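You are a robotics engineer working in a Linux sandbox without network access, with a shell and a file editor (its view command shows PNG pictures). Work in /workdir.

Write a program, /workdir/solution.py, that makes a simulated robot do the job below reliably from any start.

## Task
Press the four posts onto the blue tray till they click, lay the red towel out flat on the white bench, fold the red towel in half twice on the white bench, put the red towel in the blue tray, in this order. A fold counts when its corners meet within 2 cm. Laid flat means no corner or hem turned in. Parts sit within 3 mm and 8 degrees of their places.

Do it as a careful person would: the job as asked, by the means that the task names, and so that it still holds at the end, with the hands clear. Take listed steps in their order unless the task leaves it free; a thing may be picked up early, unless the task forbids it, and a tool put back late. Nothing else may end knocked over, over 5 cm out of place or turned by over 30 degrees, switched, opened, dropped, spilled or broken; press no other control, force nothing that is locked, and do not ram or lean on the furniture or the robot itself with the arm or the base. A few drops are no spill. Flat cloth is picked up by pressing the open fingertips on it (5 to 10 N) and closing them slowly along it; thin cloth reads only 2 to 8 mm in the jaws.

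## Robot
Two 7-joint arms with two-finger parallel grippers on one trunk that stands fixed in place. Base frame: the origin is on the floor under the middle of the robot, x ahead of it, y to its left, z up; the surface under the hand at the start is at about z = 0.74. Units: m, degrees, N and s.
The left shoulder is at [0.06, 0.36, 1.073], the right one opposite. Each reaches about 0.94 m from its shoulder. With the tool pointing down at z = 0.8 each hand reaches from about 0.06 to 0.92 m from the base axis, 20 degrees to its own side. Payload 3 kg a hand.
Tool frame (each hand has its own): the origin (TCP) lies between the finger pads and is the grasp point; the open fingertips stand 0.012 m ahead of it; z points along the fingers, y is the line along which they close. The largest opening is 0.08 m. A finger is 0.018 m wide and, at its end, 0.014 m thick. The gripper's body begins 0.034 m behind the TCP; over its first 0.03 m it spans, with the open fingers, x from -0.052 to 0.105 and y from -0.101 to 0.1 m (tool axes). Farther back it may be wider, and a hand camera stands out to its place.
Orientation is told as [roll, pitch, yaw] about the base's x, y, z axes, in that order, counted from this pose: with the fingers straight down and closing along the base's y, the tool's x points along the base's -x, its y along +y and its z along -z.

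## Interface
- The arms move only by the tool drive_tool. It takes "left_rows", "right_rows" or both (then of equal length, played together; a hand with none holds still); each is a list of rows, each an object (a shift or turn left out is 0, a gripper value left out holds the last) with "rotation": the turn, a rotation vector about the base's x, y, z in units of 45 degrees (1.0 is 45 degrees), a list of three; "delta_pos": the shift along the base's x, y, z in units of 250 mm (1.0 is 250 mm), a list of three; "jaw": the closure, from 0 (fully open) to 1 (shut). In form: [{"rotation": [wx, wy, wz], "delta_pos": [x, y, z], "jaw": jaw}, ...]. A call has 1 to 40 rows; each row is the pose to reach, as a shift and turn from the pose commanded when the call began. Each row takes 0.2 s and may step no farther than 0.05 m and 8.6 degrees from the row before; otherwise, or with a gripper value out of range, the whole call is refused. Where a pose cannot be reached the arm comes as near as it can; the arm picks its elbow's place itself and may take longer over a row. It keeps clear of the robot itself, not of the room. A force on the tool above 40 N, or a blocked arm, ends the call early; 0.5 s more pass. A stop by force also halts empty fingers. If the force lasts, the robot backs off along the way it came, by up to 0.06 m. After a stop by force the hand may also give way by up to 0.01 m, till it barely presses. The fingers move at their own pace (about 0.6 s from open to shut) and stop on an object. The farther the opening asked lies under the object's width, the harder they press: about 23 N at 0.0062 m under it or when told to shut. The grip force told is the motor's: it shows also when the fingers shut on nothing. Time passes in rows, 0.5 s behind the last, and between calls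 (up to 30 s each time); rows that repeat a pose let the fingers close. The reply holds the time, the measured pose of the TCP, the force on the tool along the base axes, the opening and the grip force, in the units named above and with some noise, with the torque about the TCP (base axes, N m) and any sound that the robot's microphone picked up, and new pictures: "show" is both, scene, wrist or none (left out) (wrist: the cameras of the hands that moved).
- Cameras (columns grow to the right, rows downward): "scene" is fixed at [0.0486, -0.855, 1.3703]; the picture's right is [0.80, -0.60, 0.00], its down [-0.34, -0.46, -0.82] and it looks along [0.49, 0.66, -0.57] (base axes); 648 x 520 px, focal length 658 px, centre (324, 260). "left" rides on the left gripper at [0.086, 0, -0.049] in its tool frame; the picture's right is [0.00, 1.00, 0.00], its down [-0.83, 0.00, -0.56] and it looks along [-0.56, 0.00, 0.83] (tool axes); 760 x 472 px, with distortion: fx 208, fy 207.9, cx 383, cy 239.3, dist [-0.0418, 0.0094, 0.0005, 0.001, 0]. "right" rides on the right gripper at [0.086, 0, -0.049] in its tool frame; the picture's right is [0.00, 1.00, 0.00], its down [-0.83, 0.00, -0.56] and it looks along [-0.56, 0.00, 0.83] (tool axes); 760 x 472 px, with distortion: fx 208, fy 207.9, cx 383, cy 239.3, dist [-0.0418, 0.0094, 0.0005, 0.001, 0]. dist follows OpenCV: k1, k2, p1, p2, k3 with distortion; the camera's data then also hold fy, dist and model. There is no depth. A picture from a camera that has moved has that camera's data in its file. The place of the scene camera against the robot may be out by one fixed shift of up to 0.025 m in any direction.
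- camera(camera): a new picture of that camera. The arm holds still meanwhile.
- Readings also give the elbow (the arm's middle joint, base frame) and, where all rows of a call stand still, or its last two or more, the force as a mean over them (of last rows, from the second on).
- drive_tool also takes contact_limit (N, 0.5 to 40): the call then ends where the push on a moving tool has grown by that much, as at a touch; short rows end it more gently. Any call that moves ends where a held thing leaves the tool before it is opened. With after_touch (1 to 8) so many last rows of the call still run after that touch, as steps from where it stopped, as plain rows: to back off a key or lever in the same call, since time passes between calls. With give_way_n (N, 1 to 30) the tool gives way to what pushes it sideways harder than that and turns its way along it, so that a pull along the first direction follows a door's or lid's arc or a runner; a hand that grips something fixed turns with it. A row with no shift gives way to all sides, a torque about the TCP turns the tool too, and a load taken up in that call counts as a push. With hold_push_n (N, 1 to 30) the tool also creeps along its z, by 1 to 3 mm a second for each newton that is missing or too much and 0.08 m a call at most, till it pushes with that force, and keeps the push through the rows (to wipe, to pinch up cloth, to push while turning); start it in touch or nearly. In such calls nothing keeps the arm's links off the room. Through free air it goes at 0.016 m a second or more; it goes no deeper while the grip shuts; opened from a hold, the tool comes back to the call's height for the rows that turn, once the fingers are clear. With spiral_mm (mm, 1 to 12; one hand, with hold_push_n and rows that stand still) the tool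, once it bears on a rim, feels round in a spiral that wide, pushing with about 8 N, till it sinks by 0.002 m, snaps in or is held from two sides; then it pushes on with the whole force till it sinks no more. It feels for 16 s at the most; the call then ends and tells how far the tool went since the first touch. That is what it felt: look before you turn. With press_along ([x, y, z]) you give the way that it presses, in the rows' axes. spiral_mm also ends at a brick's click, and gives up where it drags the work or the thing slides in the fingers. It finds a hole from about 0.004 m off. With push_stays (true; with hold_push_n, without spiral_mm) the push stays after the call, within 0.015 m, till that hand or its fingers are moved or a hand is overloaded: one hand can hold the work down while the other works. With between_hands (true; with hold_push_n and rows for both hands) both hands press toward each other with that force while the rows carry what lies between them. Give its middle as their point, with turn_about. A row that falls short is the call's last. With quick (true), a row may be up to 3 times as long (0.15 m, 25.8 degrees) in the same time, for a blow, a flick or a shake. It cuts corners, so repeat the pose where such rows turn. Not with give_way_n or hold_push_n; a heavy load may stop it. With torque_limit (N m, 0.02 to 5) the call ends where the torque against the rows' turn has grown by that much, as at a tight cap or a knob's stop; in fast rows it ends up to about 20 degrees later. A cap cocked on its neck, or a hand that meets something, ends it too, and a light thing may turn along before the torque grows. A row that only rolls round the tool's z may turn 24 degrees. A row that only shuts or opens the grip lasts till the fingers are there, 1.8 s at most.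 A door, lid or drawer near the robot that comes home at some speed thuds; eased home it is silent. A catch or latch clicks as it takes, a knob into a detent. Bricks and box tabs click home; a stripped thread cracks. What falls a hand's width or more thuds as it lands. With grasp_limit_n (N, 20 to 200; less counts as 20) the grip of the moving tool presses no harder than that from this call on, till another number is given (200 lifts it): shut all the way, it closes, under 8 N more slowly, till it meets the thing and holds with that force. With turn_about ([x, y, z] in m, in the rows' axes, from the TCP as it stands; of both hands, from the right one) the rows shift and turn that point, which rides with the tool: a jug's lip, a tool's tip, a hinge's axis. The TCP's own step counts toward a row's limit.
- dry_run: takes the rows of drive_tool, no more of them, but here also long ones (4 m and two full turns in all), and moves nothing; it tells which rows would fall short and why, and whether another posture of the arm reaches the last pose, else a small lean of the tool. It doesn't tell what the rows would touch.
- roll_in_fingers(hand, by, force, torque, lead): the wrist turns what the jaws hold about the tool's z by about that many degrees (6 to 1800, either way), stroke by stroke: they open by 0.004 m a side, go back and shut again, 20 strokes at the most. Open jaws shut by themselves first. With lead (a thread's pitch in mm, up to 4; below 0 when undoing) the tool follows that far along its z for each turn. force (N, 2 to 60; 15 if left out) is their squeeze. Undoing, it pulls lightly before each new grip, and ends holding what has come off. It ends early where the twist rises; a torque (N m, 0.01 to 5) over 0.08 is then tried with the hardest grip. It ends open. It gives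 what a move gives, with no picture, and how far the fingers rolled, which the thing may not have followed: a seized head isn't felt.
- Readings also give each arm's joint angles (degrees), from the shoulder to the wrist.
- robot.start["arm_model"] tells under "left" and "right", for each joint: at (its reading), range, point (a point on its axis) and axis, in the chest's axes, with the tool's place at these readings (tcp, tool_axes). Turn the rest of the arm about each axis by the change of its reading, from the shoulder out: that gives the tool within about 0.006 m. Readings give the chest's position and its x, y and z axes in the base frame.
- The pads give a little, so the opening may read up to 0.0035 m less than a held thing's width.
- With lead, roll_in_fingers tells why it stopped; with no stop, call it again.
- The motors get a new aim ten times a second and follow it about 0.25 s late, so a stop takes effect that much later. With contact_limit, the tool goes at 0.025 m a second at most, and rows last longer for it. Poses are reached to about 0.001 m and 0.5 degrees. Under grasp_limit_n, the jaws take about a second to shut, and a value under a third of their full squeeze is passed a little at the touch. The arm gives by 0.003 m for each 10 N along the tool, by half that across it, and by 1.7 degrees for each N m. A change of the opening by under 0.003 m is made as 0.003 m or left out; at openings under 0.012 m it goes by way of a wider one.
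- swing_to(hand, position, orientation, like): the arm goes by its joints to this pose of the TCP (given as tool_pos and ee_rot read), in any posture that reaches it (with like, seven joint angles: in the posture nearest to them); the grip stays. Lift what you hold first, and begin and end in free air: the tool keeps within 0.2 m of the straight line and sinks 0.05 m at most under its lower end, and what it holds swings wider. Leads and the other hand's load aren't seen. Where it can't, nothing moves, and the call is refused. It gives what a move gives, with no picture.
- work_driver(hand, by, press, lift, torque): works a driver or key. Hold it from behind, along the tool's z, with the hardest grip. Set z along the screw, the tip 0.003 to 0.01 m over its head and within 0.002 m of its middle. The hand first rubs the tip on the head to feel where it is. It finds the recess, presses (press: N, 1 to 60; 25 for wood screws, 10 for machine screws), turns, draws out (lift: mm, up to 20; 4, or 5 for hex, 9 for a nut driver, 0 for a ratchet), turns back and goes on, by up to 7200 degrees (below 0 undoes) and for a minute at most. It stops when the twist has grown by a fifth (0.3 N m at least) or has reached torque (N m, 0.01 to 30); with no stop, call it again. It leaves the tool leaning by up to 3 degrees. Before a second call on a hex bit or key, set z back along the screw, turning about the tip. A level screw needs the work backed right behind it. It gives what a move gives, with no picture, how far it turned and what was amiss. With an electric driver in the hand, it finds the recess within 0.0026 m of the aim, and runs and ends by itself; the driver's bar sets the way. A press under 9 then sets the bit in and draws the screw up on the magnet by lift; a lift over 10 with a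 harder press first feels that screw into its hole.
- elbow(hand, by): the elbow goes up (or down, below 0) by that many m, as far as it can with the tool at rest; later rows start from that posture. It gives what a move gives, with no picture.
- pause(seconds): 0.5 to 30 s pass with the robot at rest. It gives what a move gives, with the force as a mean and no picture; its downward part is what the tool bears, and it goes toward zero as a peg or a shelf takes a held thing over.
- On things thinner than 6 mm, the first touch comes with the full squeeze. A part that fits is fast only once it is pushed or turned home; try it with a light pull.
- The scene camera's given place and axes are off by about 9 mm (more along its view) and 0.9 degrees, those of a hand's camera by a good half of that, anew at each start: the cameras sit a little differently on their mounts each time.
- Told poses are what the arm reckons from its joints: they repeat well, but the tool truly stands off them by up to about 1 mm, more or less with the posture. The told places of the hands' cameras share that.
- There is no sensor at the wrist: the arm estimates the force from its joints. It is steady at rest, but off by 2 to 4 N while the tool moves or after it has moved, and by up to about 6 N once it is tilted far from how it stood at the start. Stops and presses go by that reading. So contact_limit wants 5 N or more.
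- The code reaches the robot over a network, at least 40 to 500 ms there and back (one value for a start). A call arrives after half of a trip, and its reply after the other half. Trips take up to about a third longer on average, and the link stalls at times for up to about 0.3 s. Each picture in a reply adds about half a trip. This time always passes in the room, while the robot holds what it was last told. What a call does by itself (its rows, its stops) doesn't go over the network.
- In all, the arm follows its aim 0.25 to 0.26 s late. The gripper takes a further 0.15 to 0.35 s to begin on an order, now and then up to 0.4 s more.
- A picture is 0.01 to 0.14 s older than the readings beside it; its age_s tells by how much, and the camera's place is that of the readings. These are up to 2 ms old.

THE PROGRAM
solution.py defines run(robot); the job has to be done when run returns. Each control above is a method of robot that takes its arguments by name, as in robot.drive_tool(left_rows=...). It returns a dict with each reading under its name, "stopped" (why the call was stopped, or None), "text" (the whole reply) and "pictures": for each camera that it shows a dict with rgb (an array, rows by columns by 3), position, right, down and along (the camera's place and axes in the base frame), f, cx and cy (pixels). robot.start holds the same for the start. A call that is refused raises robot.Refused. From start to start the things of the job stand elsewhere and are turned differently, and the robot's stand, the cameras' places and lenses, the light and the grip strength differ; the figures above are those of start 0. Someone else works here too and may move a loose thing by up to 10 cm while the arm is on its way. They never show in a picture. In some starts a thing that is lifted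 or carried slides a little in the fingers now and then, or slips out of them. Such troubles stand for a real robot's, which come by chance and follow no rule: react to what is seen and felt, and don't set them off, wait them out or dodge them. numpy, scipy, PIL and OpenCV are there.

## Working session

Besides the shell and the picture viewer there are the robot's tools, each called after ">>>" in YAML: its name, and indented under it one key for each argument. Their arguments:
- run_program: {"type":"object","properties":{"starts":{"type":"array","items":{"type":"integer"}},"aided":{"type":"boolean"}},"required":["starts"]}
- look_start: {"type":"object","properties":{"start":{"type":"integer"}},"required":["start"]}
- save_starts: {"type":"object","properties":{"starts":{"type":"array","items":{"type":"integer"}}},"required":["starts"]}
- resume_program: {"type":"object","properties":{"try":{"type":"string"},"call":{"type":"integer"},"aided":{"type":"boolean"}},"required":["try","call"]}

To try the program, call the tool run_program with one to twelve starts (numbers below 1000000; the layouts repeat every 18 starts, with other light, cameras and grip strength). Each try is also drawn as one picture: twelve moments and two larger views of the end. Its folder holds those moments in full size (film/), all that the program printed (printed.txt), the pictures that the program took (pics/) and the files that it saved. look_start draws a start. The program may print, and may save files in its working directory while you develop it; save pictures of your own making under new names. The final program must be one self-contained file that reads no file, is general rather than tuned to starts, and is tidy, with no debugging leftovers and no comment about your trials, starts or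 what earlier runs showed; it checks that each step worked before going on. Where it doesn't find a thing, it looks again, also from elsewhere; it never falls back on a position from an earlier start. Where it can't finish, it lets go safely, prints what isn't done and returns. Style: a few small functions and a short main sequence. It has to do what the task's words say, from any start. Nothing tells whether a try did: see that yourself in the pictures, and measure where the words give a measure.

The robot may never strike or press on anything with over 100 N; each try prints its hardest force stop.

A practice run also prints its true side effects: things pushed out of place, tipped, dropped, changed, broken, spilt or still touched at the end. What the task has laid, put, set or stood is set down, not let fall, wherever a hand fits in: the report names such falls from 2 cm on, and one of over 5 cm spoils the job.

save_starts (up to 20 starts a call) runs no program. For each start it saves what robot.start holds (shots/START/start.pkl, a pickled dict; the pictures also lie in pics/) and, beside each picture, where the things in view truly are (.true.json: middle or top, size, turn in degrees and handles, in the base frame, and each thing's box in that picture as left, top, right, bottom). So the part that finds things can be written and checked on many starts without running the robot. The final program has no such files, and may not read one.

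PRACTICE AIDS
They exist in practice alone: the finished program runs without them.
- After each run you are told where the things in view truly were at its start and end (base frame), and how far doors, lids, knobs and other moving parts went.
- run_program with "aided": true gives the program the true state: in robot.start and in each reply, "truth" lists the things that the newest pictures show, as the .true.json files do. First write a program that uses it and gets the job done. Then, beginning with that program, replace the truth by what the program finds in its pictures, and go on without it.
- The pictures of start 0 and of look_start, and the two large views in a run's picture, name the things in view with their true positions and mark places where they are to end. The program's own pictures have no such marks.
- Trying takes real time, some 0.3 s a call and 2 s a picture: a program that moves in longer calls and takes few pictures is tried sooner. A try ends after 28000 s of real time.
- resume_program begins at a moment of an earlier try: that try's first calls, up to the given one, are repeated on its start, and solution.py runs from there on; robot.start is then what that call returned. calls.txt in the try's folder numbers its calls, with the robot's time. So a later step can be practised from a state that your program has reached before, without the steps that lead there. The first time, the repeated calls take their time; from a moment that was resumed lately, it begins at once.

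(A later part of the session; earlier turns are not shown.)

```bash
cd /workdir; cat src/60_towel.py
```

```text
# ---------------------------------------------------------------- the towel

QUARTER = TOWEL / 2
SQUARE = np.array(list(itertools.product(np.linspace(-.5, .5, 7), repeat=2)))
# The square's points that the hands may take next: of the open towel, and of one that is drawn out from a corner.
FLANKS, SPINE = [(0, 42), (42, 0), (6, 48), (48, 6)], [(3, 45), (45, 3)]


def look_at_towel(cell, spot, distance=.4):
    """The towel's whole outline: seen from over a spot, else from over the part in sight or from elsewhere."""
    others = [(cell.front + .27, cell.tray[1] + y) for y in (.45, .1, .7)]
    for _ in range(6):
        arm = cell.right if spot[1] < cell.tray[1] + .15 else cell.left
        arm.other.park()
        view = arm.look_at(spot, distance, tilts=(25, 15, 0, -15))
        towel = Outline(cell, view) if view else None
        if towel and towel.area > .01 and not towel.cut.any() and np.linalg.norm(towel.middle - spot) < .15:
            towel_truth(cell, 'seen')  # DEV
            return towel
        if towel and towel.area > .003:
            spot, distance = towel.middle, min(distance + .05, .5)
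        elif others:
            spot = others.pop(0)
    raise Unfinished('the towel was not found')


def strain(arm, spots, height=0):
    reach = np.hypot(np.linalg.norm(spots - arm.shoulder, axis=-1), max(height - .1, 0))
    return np.maximum((reach - .7) / .08, (.44 - reach) / .07).clip(0) ** 2


def handiest_end(hold, facing, size, steps):
    """The cost of the best place to lay the towel with a size (depth, width), facing a way, and the station there."""
    cell, turn = hold.cell, facing - hold.start[3]
    middles = level_grid(cell.front + np.arange(.1, .45, .015), cell.tray[1] + np.arange(.2, .8, .015))[..., :2].reshape(-1, 2)
    rim = middles[:, None] + (SQUARE * size) @ spin(facing).T
    swung = rim + .45 * size[0] * (len(hold.spots) - 1) * heading(facing)
    room = np.min([cell.beside_tray(rim) - .1, cell.before_leaflet(rim, BENCH) - .055,
                   cell.beside_tray(swung) - .01, cell.before_leaflet(swung, BENCH + .1) - .02,
                   3 * (rim[..., 0] - cell.front - .04), .5 * (cell.end - .2 - rim[..., 1])], axis=(0, 2))
    costs = (np.minimum(room, 0) / .025) ** 2 + (turn / 120) ** 2
    costs += np.min([strain(cell.left, rim[:, a]) + strain(cell.right, rim[:, b]) for a, b in (FLANKS if size is TOWEL else SPINE)], 0)
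    ends = middles + (size[0] / 2 - .014) * heading(facing)
    for arm, spot in hold.spots.items():
        hands = ends + spin(turn) @ (spot - hold.start[:2])
        costs += np.max([strain(arm, hands - back * heading(facing), height) for back, height in steps], 0) + strain(arm, spot)
    return costs.min() + np.linalg.norm(ends[costs.argmin()] - hold.start[:2]), np.array([*ends[costs.argmin()], 0, facing])


def best_hold(options, tries=8):
    """Of options (cost, end, steps, hold), the hold that the arms can carry through at the least cost; or None."""
    best, least = None, np.inf
    for cost, end, steps, hold in sorted(options, key=lambda option: option[0])[:tries]:
        hold = copy.copy(hold)
        if cost + 1.5 < least and hold.plan(course(hold.start, end, steps)) and cost + hold.cost < least:
            best, least = hold, cost + hold.cost
            hold.middle = end[:2] - (steps[0][1] - .05) / 2 * heading(end[3])
    return best


def both_hands(cell, places):
    """The ways to share two places (corner, pinch) between the hands: the bearing from the right hand to the left, and who takes which."""
    for right, left in (places, places[::-1]):
        across = 90 + wrap(bearing(left[0].tip - right[0].tip) - 90)
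        if abs(across - 90) < 125:
            yield across, {cell.right: right, cell.left: left}


def spreading(cell, towel, places, depth, flip):
    """Options for taking two places, one in each hand, and laying the towel down; if asked, on its other face."""
    options, steps = [], swinging(depth)
    for (across, shared), side in itertools.product(both_hands(cell, places), (90, -90)):
        hold = Hold(cell, shared, across + side)
        if not flip or (hold.start[:2] - towel.middle) @ heading(across + side) < 0:
            for final in (45, 60, 75, 90, 105):
                cost, end = handiest_end(hold, final + side, TOWEL, steps)
                options.append((cost + ((final - 90) / 20) ** 2 + ((across - 90) / 120) ** 2, end, steps, hold))
    return options


def hold_by_pair(cell, towel, tried):
    """A hold on two corners that seem to end a long hem or, failing that, on two that lie opposite; or None.
    A layer that lies over the hem can fall open only if the towel is flipped."""
    ranked = []
    for pair in itertools.combinations(towel.corners, 2):
        poorer, better = sorted(pair, key=lambda corner: corner.merit)
        line = better.tip - poorer.tip
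        span, merit, along = np.linalg.norm(line), poorer.merit + better.merit, towel.runs_along(poorer.tip, better.tip)
        repeats = sum(all(np.linalg.norm(spots - corner.tip, axis=1).min() < .05 for corner in pair) for spots in tried)
        if 20 < abs(wrap(better.outward - bearing(line))) < 70 and .43 < span < .54 and better.merit + max(along, .3) > .85:
            ranked.append((.5 * merit + 3 * along - 15 * abs(span - TOWEL[1]) - 1.5 * repeats, pair, along < .5 or repeats > 1))
        elif span > .5:
            ranked.append((.5 * merit + 5 * (span - .6) - .3 * repeats, pair, False))
    log('PAIRS', [(round(float(m), 2), np.round([c.tip for c in p], 2).tolist(), bool(f)) for m, p, f in ranked])  # DEV
    return first(best_hold(spreading(cell, towel, [(corner, ANY_PINCH) for corner in pair], TOWEL[0] - .014, flip))
                 for score, pair, flip in sorted(ranked, key=lambda item: -item[0])[:4] if score > -.4)


def hold_by_one(cell, towel, tried):
    """A hold on the likeliest of the towel's own corners, or on any spot of its rim; or None."""
    spots = towel.rim[::len(towel.rim) // 8]
    corners = towel.corners + [Corner(spot, bearing(spot - towel.middle), 0, -1) for spot in spots]
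    steps, size = trailing(.56), np.array([.58, .2])

    def promise(corner):
        repeats = sum(np.linalg.norm(spots - corner.tip, axis=1).min() < .04 for spots in tried)
        return corner.merit + np.linalg.norm(corner.tip - towel.middle) - .5 * repeats

    for corner in sorted(corners, key=promise, reverse=True):
        holds = [Hold(cell, {arm: (corner, ANY_PINCH)}, corner.outward) for arm in (cell.left, cell.right)]
        hold = best_hold([(*handiest_end(hold, corner.outward + wrap(facing - corner.outward), size, steps), steps, hold)
                          for hold in holds for facing in (-105, -90, -75, 75, 90, 105)], 5)
        if hold:
            return hold
    return None


def lay_out(cell, towel, tried):
    """Hang the towel up and lay it down more open. Hung by one corner it shows the opposite one; hung by these, the others."""
    hold = hold_by_pair(cell, towel, tried) or hold_by_one(cell, towel, tried)
    if hold is None:
        raise Unfinished('the towel lies out of reach')
    if not hold.take():
        tried.append(np.array([*hold.spots.values()]))
        return towel.middle
    if hold.hang() and len(hold.grips) == 2:
        hold.stretch()
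    if hold.lay():
        tried.append(np.array([arm.pose[:2] for arm in hold.grips]))
    hold.let_go(hold.grips)
    return hold.middle


def turn_over(cell, towel, corners):
    """Lay the open towel down on its other face, which brings what was tucked under to the top. Tells where it lies then."""
    options = [(cost + 40 * (pair[0].blunt + pair[1].blunt), *rest) for pair in (corners[1:3], [corners[3], corners[0]])
               for cost, *rest in spreading(cell, towel, scoops(pair), TOWEL[0] - FLAP, True)]
    hold = best_hold(options, 14)
    if hold is None or not hold.take():
        return None
    hold.hang()
    hold.lay()
    hold.unroll()
    return hold.middle


def wipe(cell, corner):
    """Stroke a corner outward, from behind whatever of it may lie turned in."""
    start = (-max(.036 + 1.6 * corner.blunt, .06), 0)
    pinch = Pinch(start, start, MAX_OPENING, [(turn, tilt, abs(tilt) / 25) for turn in (-90, 90) for tilt in (0, -15, 15)])
    holds = [Hold(cell, {arm: (corner, pinch)}, corner.outward) for arm in (cell.left, cell.right)]
    end = holds[0].start + [*(MAX_OPENING / 2 * heading(corner.outward)), .003, 0]
    hold = min((hold for hold in holds if hold.plan([end])), key=lambda hold: hold.cost, default=None)
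    if hold and hold.hover():
        arm, = hold.plans
        pose = hold.aim(arm)
        if pose is not None:
            stroke(cell, {arm: pose}, corner.outward)
            lift_off(cell, [arm])
            arm.look()  # DEV


def faults(towel, corners, slack):
    """The corners that are turned in, or that end a side which is too short."""
    tips = np.array([corner.tip for corner in corners])
    short = np.tile(TOWEL, 2) - np.linalg.norm(np.roll(tips, -1, 0) - tips, axis=1) > 1.5 * slack
    return [corner for k, corner in enumerate(corners) if corner.blunt > slack or short[k] or short[k - 1]]


def spread_towel(cell, spot):
    """Lay the towel out flat, with no corner or hem turned in."""
    tried, mends = [], 0
    for _ in range(24):
        towel = look_at_towel(cell, spot)
        corners = towel.as_rectangle(TOWEL, .055)
        if corners is None:
            spot = lay_out(cell, towel, tried)
            continue
        if towel.rim[:, 0].min() < cell.front + .008:
            goal = box_round(towel.rim)[0] + [cell.front + .03 - min(corner.tip[0] for corner in corners), 0]
            spot = shift_towel(cell, towel, box_round(towel.rim)[3], goal, 0)[0].middle
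            continue
        faulty, spot = faults(towel, corners, .009 + .001 * max(mends - 3, 0)), towel.middle
        log('FAULTS', mends, len(faulty))  # DEV
        if not faulty:
            return towel
        mends += 1
        if mends % 2:
            for corner in faulty:
                wipe(cell, corner)
        else:
            spot = first([turn_over(cell, towel, corners), spot])
    raise Unfinished('the towel could not be laid flat')
```

```bash
cd /workdir; cat src/70_fold.py src/80_tray.py src/90_main.py
```

```text
# ---------------------------------------------------------------- sliding and folding

def axis_near(towel, lie):
    """The direction of the towel's long axis that is nearest to one believed."""
    return lie + wrap(2 * (box_round(towel.rim)[3] - lie)) / 2


def slide(cell, start, goal, turn):
    """Press the open fingertips on the towel's middle, and shift and turn it. Tells what part of that one hand could do."""
    height = floor_at(cell, start) - BENCH + .004
    for part in (1, .5, .25):
        choices = []
        for arm in (cell.left, cell.right):
            lines = [[leaning(arm, start + along * (goal - start), height, yaw + along * turn) for along in np.linspace(0, part, 4)]
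                     for yaw in range(0, 360, 30)]
            ways = [[above(line[0]), *line, above(line[-1])] for line in lines]
            choices += [(cost, arm, ways) for cost, _, _ in arm.plan(ways, swing=False, alone=True, count=1)]
        for _, arm, ways in sorted(choices, key=lambda choice: choice[0]):
            arm.other.park()
            way = arm.swing(ways)
            if way is not None:
                arm.move([raised(way[1], .03), raised(way[1], .004)], speed=.12, opening=MAX_OPENING)
                push = {**pressing(arm, 5), 'press_along': [0, 0, -1]}
                arm.set_jaws([MAX_OPENING] * 8, **push)
                arm.move(raised(way[2:-1], arm.pose[2] - way[1, 2]), speed=.06, **push)
                arm.move([raised(arm.pose, .03), above(arm.pose)], speed=.12)
                log('SLID', arm.name, part, start, goal, turn)  # DEV
                return part
    raise Unfinished('the towel lies out of reach')


def shift_towel(cell, towel, lie, goal, turn):
    """Slide the towel, whose long axis points along lie, toward a place, turning it. Returns its outline and lie then.
    A single layer would wrinkle ahead of the fingers, so it is pulled by its leading edge and not turned."""
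    middle, length, _, _ = box_round(towel.rim)
    lead = np.zeros(2)
    if length > .45:
        turn, lead = 0, unit(goal - middle) / np.abs(unit(goal - middle) @ spin(lie) / (TOWEL[::-1] / 2 - .03)).max()
    part = slide(cell, middle + lead, goal + lead, 1.05 * turn)
    towel = look_at_towel(cell, middle + part * (goal - middle), .2 + .4 * length)
    return towel, axis_near(towel, lie + part * turn)


def side_pinch(opening, inset, lift):
    """A pinch that closes along a side of the towel."""
    styles = tuple((turn, tilt, abs(tilt) / 40) for turn in (0, 180) for tilt in (0, -12, 12, -24))
    return Pinch((-inset, 0), (-inset, 0), opening, styles, lift)


# The closed side of a folded towel is lifted first: that raises a ridge in both layers, which the other hand can pinch.
HEM_PINCH, CLOSED_PINCH, OPEN_PINCH = side_pinch(.04, .016, .012), side_pinch(.07, .016, .04), side_pinch(.06, .012, .03)
# The half that lands underneath falls a little short, so the towel is pinched this far behind its midline.
SETBACKS = {HEM_PINCH: .002, CLOSED_PINCH: .003, OPEN_PINCH: .005}


class CreaseHold(Hold):
    """A hold on both ends of the crease that is to be made. Hung from these, the towel folds by its own weight."""
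    skews = (0,)

    def __init__(self, cell, places, facing, towel, corners):
        super().__init__(cell, places, facing)
        self.tips = np.array([corner.tip for corner in corners])
        self.stripe = np.copysign(STRIPE / 2, towel.stripe_near(self.start[:2], facing, .3))
        self.bias = dict.fromkeys(places, 0)  # DEV
        log('STRIPE', facing, towel.stripe_near(self.start[:2], facing, .3))  # DEV

    def aim(self, arm, skew=0):
        """The pose at which a hand meets the midline, found by the stripes; None if the towel has been moved."""
        side, pinch, planned, facing = self.corners[arm], self.pinches[arm], self.plans[arm][2][1], self.start[3]
        seen, inward = Outline(self.cell, arm.look(), side.tip), -heading(side.outward)
        ends = sorted(self.tips, key=lambda tip: tip @ inward)[:2]
        log('AIM ends', arm.name, np.array([seen.off_rim(spot) for spot in (side.tip, *ends)]))  # DEV
        if max(map(seen.off_rim, (side.tip, *ends))) > .028:
            return None
        astray = seen.stripe_near(side.tip + .025 * inward + self.stripe * heading(facing), facing, .05)
        log('ASTRAY', arm.name, astray, self.bias[arm]); astray += self.bias[arm]  # DEV
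        beside = seen.rim[np.linalg.norm(seen.rim - side.tip, axis=1) < .04]
        spot = side.tip + (np.median((beside - side.tip) @ inward) - pinch.open[0]) * inward
        return np.array([*(spot + (astray - SETBACKS[pinch]) * heading(facing)), *planned[2:]])

    def set_down(self):
        """Open the jaws a little, and tip the pinched crease over forward with the rear fingers."""
        ahead = np.r_[.025 * heading(self.stations[-1, 3]), 0, 0, 0]
        self.cell.drive({arm: [arm.pose] * 4 + [raised(arm.pose + ahead, .003), raised(arm.pose + ahead, .04), above(arm.pose)]
                         for arm in self.grips}, speed=.1, opening=.02)


def folding(cell, towel, corners, size, closed, turns):
    """Options for halving a towel of a size (width, length) by the middles of its long sides.
    If it is folded already, closed is the direction of its closed side; each turn from that to the new crease has its cost."""
    places, options, half = [], [], size[::-1] * [.5, 1]
    for a, b in (corners[1:3], [corners[3], corners[0]]):
        outward = bearing(b.tip - a.tip) - 90
        pinch = HEM_PINCH if closed is None else CLOSED_PINCH if abs(wrap(outward - closed)) < 90 else OPEN_PINCH
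        places.append((Corner((a.tip + b.tip) / 2, outward, 0, 1), pinch))
    steps = swinging(half[0] - .018)
    for (across, shared), side in itertools.product(both_hands(cell, places), (90, -90)):
        hold = CreaseHold(cell, shared, across + side, towel, corners)
        hold.size = np.sort(half)
        for final in np.arange(-15, 200, 15):
            if abs(final - across) < 70:
                cost, end = handiest_end(hold, final + side, half, steps)
                cost += 1.5 * heading(final)[1] ** 2 if closed is None else turns[np.sign(wrap(across + side - closed))]
                options.append((cost + ((final - 90) / 90) ** 2, end, steps, hold))
    return options


def hold_for_fold(cell, towel, size, closed, turns):
    """The best hold for the next fold; or None. The first may also halve the towel's width, if need be."""
    corners = towel.as_rectangle(size, .04)
    if corners is None:
        return None
    hold = best_hold(folding(cell, towel, corners, size, closed, turns), 12)
    if hold is None and closed is None:
        hold = best_hold(folding(cell, towel, corners[1:] + corners[:1], size[::-1], closed, turns), 12)
    return hold


def fold_towel(cell, towel, size, closed=None, turns=None):
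    """Fold the towel in half. Returns its outline and the hold that made the fold, or None."""
    for _ in range(4):
        hold = hold_for_fold(cell, towel, size, closed, turns)
        if hold is None:
            return None
        if closed is None: dev_bias(cell, hold)  # DEV
        if hold.take():
            towel_truth(cell, 'taken')  # DEV
            hold.hang()
            if closed is not None: dev_landings(cell, hold)  # DEV
            held = hold.lay()
            scene(cell, 'laid %.1f' % hold.stations[-1, 3])  # DEV
            hold.set_down()
            for a in hold.grips: a.look()  # DEV
            towel = look_at_towel(cell, hold.middle, .33)
            return (towel, hold) if held and towel.as_rectangle(hold.size, .03) else None
        towel = look_at_towel(cell, towel.middle)
    return None


# ---------------------------------------------------------------- into the tray

# The folded towel is drawn in between two posts by its heart, the corner where both creases meet. Its side is 1 if the
# short edge then trails on the left and -1 if on the right. The heart's ways through a long and a short side of the tray
# are given as (inside the rim, toward that side, height).
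WAYS_IN = [np.array([(-.03, 0, .012), (-.005, 0, .03), (.07, -.02, .03), (.11, -.02, .022), (.18, .02, .022), (.22, .02, .03),
                     (.278, 0, .03), (.278, 0, .02)]),
           np.array([(-.03, -.055, .012), (-.005, -.055, .04), (.09, -.065, .04), (.15, -.068, .025), (.24, -.072, .022),
                     (.305, -.078, .022), (.305, -.078, .018)])]
TO_HEART, HEART_ANGLE = np.linalg.norm(QUARTER) / 2, bearing(QUARTER[::-1])
HEART_PINCH = Pinch((-.02, 0), (-.02, 0), .065, [(turn, tilt, tilt / 30) for turn in (0, 180) for tilt in (0, 15)])


def way_in(cell, side):
    """The cost of the best way into the tray, and the heart's stations along it."""
    options = []
    for quarter, skew in itertools.product(range(4), range(-15, 26, 5)):
        inward, (inside, aside, heights) = cell.tray[2] + 90 * quarter, WAYS_IN[quarter % 2].T
        aside = side * (aside + (inside - .1) * np.tan(np.radians(skew)) * (inside < (.25, .1)[quarter % 2]))
        spots = cell.tray[:2] + np.c_[inside - TRAY_HALF[quarter % 2], aside] @ spin(inward).T
        facing = inward + side * skew
        rim = spots[0] - TO_HEART * heading(facing) + (SQUARE * QUARTER[::-1]) @ spin(facing + side * HEART_ANGLE).T
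        room = min(cell.before_leaflet(rim, BENCH).min() - .015, (rim[:, 0].min() - cell.front + .03) / 2, 0)
        if heading(inward)[1] < -.3:
            cost = quarter % 2 + (skew / (20, 10)[quarter % 2]) ** 2 + (room / .012) ** 2
            options.append((cost, np.c_[spots, heights, np.full(len(spots), facing)]))
    return min(options, key=lambda option: option[0])


def bring_to_tray(cell, towel, lie, side):
    """Slide the folded towel till its heart points into the tray. Returns its outline and lie, and the way in."""
    for _ in range(6):
        locate_tray(cell)
        stations = way_in(cell, side)[1]
        goal, wanted = stations[0, :2] - TO_HEART * heading(stations[0, 3]), stations[0, 3] + side * HEART_ANGLE
        log('STAGING', box_round(towel.rim)[0] - goal, wrap(wanted - lie))  # DEV
        if np.linalg.norm(box_round(towel.rim)[0] - goal) < .02 and abs(wrap(wanted - lie)) < 7:
            return towel, lie, stations
        towel, lie = shift_towel(cell, towel, lie, goal, wrap(wanted - lie))
    raise Unfinished('the folded towel could not be brought to the tray')


def draw_in(cell, towel, lie, side, stations):
    """Take the heart and draw the towel over the tray's rim. Tells whether the heart was taken."""
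    corners, outward = towel.as_rectangle(QUARTER, .04), lie - side * 45
    if corners is None:
        raise Unfinished('the towel has come unfolded')
    heart = max(corners, key=lambda corner: corner.tip @ heading(outward))._replace(outward=outward)
    facing = stations[0, 3] + wrap(lie - side * HEART_ANGLE - stations[0, 3])
    holds = [Hold(cell, {arm: (heart, HEART_PINCH)}, facing) for arm in (cell.right, cell.left)]
    stations = np.array([holds[0].start + [0, 0, .012, 0], *(stations[1:] + [*(spin(outward) @ HEART_PINCH.shut), 0, 0])])
    hold = next((hold for hold in holds if hold.plan(stations)), None)
    if hold is None:
        raise Unfinished('the folded towel could not be drawn into the tray')
    if not hold.take():
        return False
    scene(cell, 'taken'); hold.follow(stations[:3], .08); scene(cell, 'gate'); hold.follow(stations[3:5], .08); scene(cell, 'half in'); stations = stations[5:]  # DEV
    hold.follow(stations, .08)
    scene(cell, 'in')  # DEV
    hold.let_go(hold.grips, press=False)
    return True


def put_in_tray(cell, towel, lie, side):
    """Bring the folded towel to the tray, draw it in and square it up there."""
    for _ in range(3):
        towel, lie, stations = bring_to_tray(cell, towel, lie, side)
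        drawn = draw_in(cell, towel, lie, side, stations)
        towel = look_at_towel(cell, cell.tray[:2] if drawn else towel.middle, .3)
        lie = axis_near(towel, lie)
        if cell.beside_tray(towel.middle) < 0:
            break
    for _ in range(4):
        log('INSIDE', cell.beside_tray(towel.rim).max(), wrap(2 * (cell.tray[2] + 90 - lie)) / 2)  # DEV
        if cell.beside_tray(towel.rim).max() < -.006:
            return
        if cell.beside_tray(towel.middle) < 0:
            towel, lie = shift_towel(cell, towel, lie, cell.tray[:2], wrap(2 * (cell.tray[2] + 90 - lie)) / 2)
    raise Unfinished('the towel does not lie wholly in the tray')


# ---------------------------------------------------------------- the job

def spread_and_fold(cell, spot):
    """Lay the towel flat and fold it twice, starting afresh if a fold goes wrong. Returns its outline, lie and side."""
    for _ in range(3):
        towel = spread_towel(cell, spot)
        log('STAGE flat', cell.readings['time_s'])  # DEV
        spot, folded = towel.middle, fold_towel(cell, towel, TOWEL)
        log('STAGE fold1', bool(folded), cell.readings['time_s'])  # DEV
        if folded:
            towel, hold = folded
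            closed, wide = hold.stations[-1, 3], hold.size[1] < TOWEL[1]
            sides = {turn: -turn if wide else turn for turn in (1, -1)}
            folded = fold_towel(cell, towel, hold.size, closed, {turn: min(way_in(cell, side)[0], 3) for turn, side in sides.items()})
            log('STAGE fold2', bool(folded), cell.readings['time_s'])  # DEV
        if folded:
            towel, hold = folded
            side = sides[np.sign(wrap(hold.start[3] - closed))]
            return towel, axis_near(towel, hold.stations[-1, 3] + 90 * side * wide), side
    raise Unfinished('the towel could not be folded')


def do_job(cell):
    survey(cell)
    fit_posts(cell)
    log('STAGE posts done', cell.readings['time_s'])  # DEV
    spot = cell.heap.data.mean(0) if cell.heap else np.array([cell.front + .27, cell.tray[1] + .45])
    cell.heap, cell.loose = None, []
    cell.left.park()
    cell.end = find_end(cell, cell.left.look())
    put_in_tray(cell, *spread_and_fold(cell, spot))
    log('STAGE done', cell.readings['time_s'])  # DEV


def clear_hand(arm):
    """Set down whatever the hand still holds, and take it away from the work."""
    if arm.read('grip_force') > 5 and arm.read('grip_width') > .0007:
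        arm.move([[*arm.pose[:2], PINCH_Z, *arm.pose[3:]]], contact_limit=8)
        arm.set_jaws([POST_OPENING] * 2)
        lift_off(arm.cell, [arm])
    arm.park()


def run(robot):
    cell = Cell(robot)
    for step, subject in ((do_job, cell), (clear_hand, cell.left), (clear_hand, cell.right)):
        try:
            step(subject)
        except (Unfinished, robot.Refused) as trouble:
            print('Not done:', trouble)
        except Exception: log(traceback.format_exc()); print('FAILED')  # DEV
```

```bash
cd /workdir; cat dev/off.py; echo -----; cat dev/tG.py; echo ----; cat dev/sm.py; echo ----; cat dev/xb.sh; echo; grep -n "^def " dev/x10.py; sed -n '/^def rest/,/^def [a-z]/p' dev/x10.py; ls runs | tail -30
```

```text
import glob,json,sys
exec(''.join(open(f).read() for f in sorted(glob.glob('/workdir/src/[1-8]*.py'))))
np.set_printoptions(precision=4,suppress=True,linewidth=200)
log=lambda *a: print(*a) if VERB[0] else None
VERB=[0]
def tr(st,name):
    for c in ('scene','right','left'):
        T=[t for t in json.load(open(f'/workdir/shots/{st%18}/pics/000_{c}.true.json'))['things'] if t['name']==name]
        if T: return T
class Rb: pass
def mkcell(st):
    r=Rb(); r.start=pickle.load(open(f'/workdir/shots/{st%18}/start.pkl','rb')); c=Cell(r)
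    T=tr(st,'blue tray')[0]; c.tray=np.array([*T['centre'][:2],T['yaw']]); B=tr(st,'white bench')[0]['top']
    c.front=B[0]-.338; c.end=c.tray[1]+BENCH_LEFT
    L=tr(st,'leaflet'); c.leaflet=np.array([L[0]['centre'][0]-.095,L[0]['centre'][1],L[0]['yaw']+90]) if L else None
    if c.leaflet is None: c.leaflet=np.array([c.front+.46,B[1]-.32,0])
    return c
def load(f):
    p=pickle.load(open(f,'rb')); v=View(p[0],p[2]); v.truth=p[1]; v.pose=p[3]; return v
def why(arm,ways,opening=.04,n=3):
    ways=np.array([[w[0],*w] for w in ways],float); W=np.repeat(ways,len(POSTURES),0); seeds=np.tile(POSTURES,(len(ways),1))
    seeds[:,0]-=arm.side*bearing((W[:,0,:2]-arm.shoulder).T)
    q,alive=arm.inverse(W[:,0],seeds,rounds=20); P=densify(W,.04,12); out=[]; worst=np.zeros(len(W)); wi=[None]*len(W)
    for k in range(P.shape[1]):
        if not alive.any(): break
        idx=np.where(alive)[0]; q[idx],ok=arm.inverse(P[idx,k],q[idx]); d=arm.discomfort(q[idx],opening,alone=True)
        for i,o,dd in zip(idx,ok,d):
            c,r=arm.spheres(q[i][None],opening); g=(arm.cell.clearance(c)-r)[0]
            info=(k,P.shape[1],P[i,k].round(2).tolist(),q[i].round().tolist(),'reach' if not o else 'gap %d %.3f'%(g.argmin(),g.min()))
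            if not o or np.isinf(dd): alive[i]=False; out.append(info)
            elif dd>worst[i]: worst[i]=dd; wi[i]=info
    print(arm.name,'alive',alive.sum())
    for o in sorted(out,key=lambda o:-o[0])[:3*n:3]: print('   dies',o)
    for i in sorted(np.where(alive)[0],key=lambda i:worst[i])[:1]: print('   best',worst[i].round(2),wi[i])
import sys; sys.path.insert(0,'/workdir/dev'); from mont import mont
def truthc(v):
    for t in v.truth or []:
        if t['name']=='red towel': return np.array(t['own_corners'])
def rect(v,mid,half,px,z=.742):
    half=np.zeros(2)+half
    im=v.sample(level_grid(mid[0]-np.arange(-half[0],half[0],px),mid[1]-np.arange(-half[1],half[1],px),z))
    im=np.ascontiguousarray(np.clip(im*200/max(np.percentile(im,85),1),0,255).astype(np.uint8)[...,::-1])
    return im,(lambda p: tuple(int(round(a)) for a in ((np.array(mid[:2])-np.array(p[:2])+half)/px)[::-1]))
def marks(im,to,v):
    c=truthc(v)
    if c is not None:
        for k,p in enumerate(c):
            u=to(v.spots(v.pixels(p),.742)[0]); cv2.circle(im,u,3,(0,255,0),1); cv2.putText(im,str(k),(u[0]+4,u[1]+4),0,.45,(255,0,0),1)
def fingers(im,to,x,y,yaw,op):
    for s in (-1,1):
        P=[to(np.array([x,y])+spin(yaw)@[a,s*b]) for a,b in ((-.009,op/2),(.009,op/2),(.009,op/2+.014),(-.009,op/2+.014))]
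        cv2.polylines(im,[np.array(P)],True,(255,0,0),1)
def save(ims,cols,w,h,labels=None): cv2.imwrite('/workdir/v/a.png',mont(ims,cols,w,h,labels))
-----
exec(open('/workdir/dev/off.py').read())
towel_truth=lambda *a:None
class Fake(Outline):
    def __init__(s,mid,facing,size):
        s.middle=np.array(mid); sg=np.array([(1,-1),(1,1),(-1,1),(-1,-1)])
        s.corners=[Corner(mid+spin(facing)@(g*size[::-1]/2),facing+bearing(g),0,1) for g in sg]
        s.rim=np.array([c.tip for c in s.corners]); s.area=np.prod(size)
def cellof(st):
    c=mkcell(st); c.end=tr(st,'white bench')[0]['top'][1]+.615; c.fitted=[0,1,2,3]; return c
def room(c,t,size,f):
    rim=t.middle+(SQUARE*size[::-1])@spin(f).T
    return min(c.beside_tray(rim).min()-.02,c.before_leaflet(rim,BENCH).min()-.01,rim[:,0].min()-c.front+.0)
if __name__=='__main__':
  size=eval(sys.argv[1])
  for st in map(int,sys.argv[2:]):
    c=cellof(st); t0=time.time(); print('layout',st,c.front,c.tray)
    for f in range(-180,180,30):
        out=[]
        for x in c.front+np.array([.16,.22,.28]):
            for y in c.tray[1]+np.array([.33,.41,.49,.57]):
                t=Fake(np.array([x,y]),f,size)
                if room(c,t,size,f)<0: out.append('  x '); continue
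                h=hold_by_end(c,t.corners[:2],size[1]); out.append('%4.1f'%h.cost if h else '  . ')
            out.append('|')
        print('%4d'%f,' '.join(out))
    print(time.time()-t0)
----
import sys,glob,re,ast,itertools,numpy as np
for d in sorted(glob.glob('/workdir/runs/%s_*'%sys.argv[1])):
    if len(sys.argv)>2 and d.split('start')[1] not in sys.argv[2:]: continue
    L=open(d+'/log.txt').read().split('\n'); out=[]; last=None; n=0; stage=0
    def g():
        c=last; dd=lambda i,j,k=2:int(1000*np.linalg.norm((c[i]-c[j])[:k]))
        return dd
    for l in L:
        if ' TOWEL ' in l:
            m=re.search(r'(\[\[.*\]\]) (\S+)',l); last=np.array(ast.literal_eval(m.group(1))); op=m.group(2)
            if stage==0 and 'seen' in l: out.append(op[1:])
        w=l.split()
        if 'FAULTS' in l: out.append('F%s'%w[-1])
        if 'PINCH' in l and re.search(r'0\.000\d?[,\]]|\b0\.0[,\]]|0\.0[2-7]',l): out.append('miss')
        if 'SLID' in l: out.append('sl')
        if 'STAGE' in l:
            s=w[2]
            if s=='flat': dd=g(); out.append('\n   flat@%s %s z%s'%(w[0],[dd(0,1),dd(1,2),dd(2,3),dd(3,0)],(1000*(last[:,2]-.74)).round().astype(int).tolist())); stage=1
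            elif s=='fold1': dd=g(); out.append('F1@%s %s 03:%d/%d 12:%d/%d'%(w[0],w[3],dd(0,3),dd(0,3,3),dd(1,2),dd(1,2,3))); stage=1 if w[3]=='True' else 0
            elif s in('fold2','done'): dd=g(); out.append('\n   %s@%s %s %s max3d %d'%(s,w[0],w[3],[dd(i,j) for i,j in itertools.combinations(range(4),2)],max(dd(i,j,3) for i,j in itertools.combinations(range(4),2)))); stage=0 if w[3]=='False' else 1
            else: out.append('%s@%s'%(s,w[0]))
    print(d.split('/')[-1],' '.join(out))
----
cd /workdir; printf '%s\n' "$@" > dev/queue; cat src/90_main.py dev/x_base.py dev/x10.py > /tmp/m.py; ./build.sh /tmp/m.py

1:def experiment(robot):
3:def mid(cell):
5:def rest(cell):
7:def unroll(cell, arms, way, back=.038, **k):
16:def u1(cell, **k):
22:def s1(cell, moves, d=.35, fold=None):
29:def f12(cell):
33:def inch(cell, spot, shift, force=5, wide=.06):
44:def i1(cell):
51:def t1(cell, moves):
64:def hang(cell, towel, size, kinds, drag=(.11, .04), closed=None, finals=None, sweep=.025, only=None, lead=None, shift=0):
103:def PB(opening=.04, inset=.016): return Pinch((-inset, 0), (-inset, 0), opening, [(t, tilt, abs(tilt) / 40) for t in (0, 180) for tilt in (0, -12, 12, -24)])
104:def PC(opening=.04, flap=.034): return Pinch((opening / 2 - flap, 0), (-flap, 0), opening, [(t, tilt, abs(tilt) / 40) for t in (90, -90) for tilt in (0, -12, 12, -24)])
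105:def h12(cell, k1=(PB(),), k2=(PB(.05), PC()), two=True, **k):
109:def land(cell, variants, way=90.9, tilt=(24, -8), up=(.15, .2)):
126:def h2(cell, k2, closed=91, free=False, **k):
139:def rolled(cell, legs, way=.5):
151:def ramp(*w, n=4):
175:def swings(cell, variants, way=.5, tilt=(0, -10)):
def rest(cell):
    put_in_tray(cell, *spread_and_fold(cell, mid(cell))); scene(cell, 'end')
def unroll(cell, arms, way, back=.038, **k):
061_start33
061_start34
062_start1
063_start1
064_start1
065_start135
065_start19
065_start23
065_start26
065_start30
065_start35
065_start36
065_start43
065_start46
065_start47
065_start49
065_start50
066_start1
067_start1
068_start1
069_start1
070_start1
071_start1
072_start1
073_start1
074_start1
075_start1
076_start1
077_start1
078_start1
```

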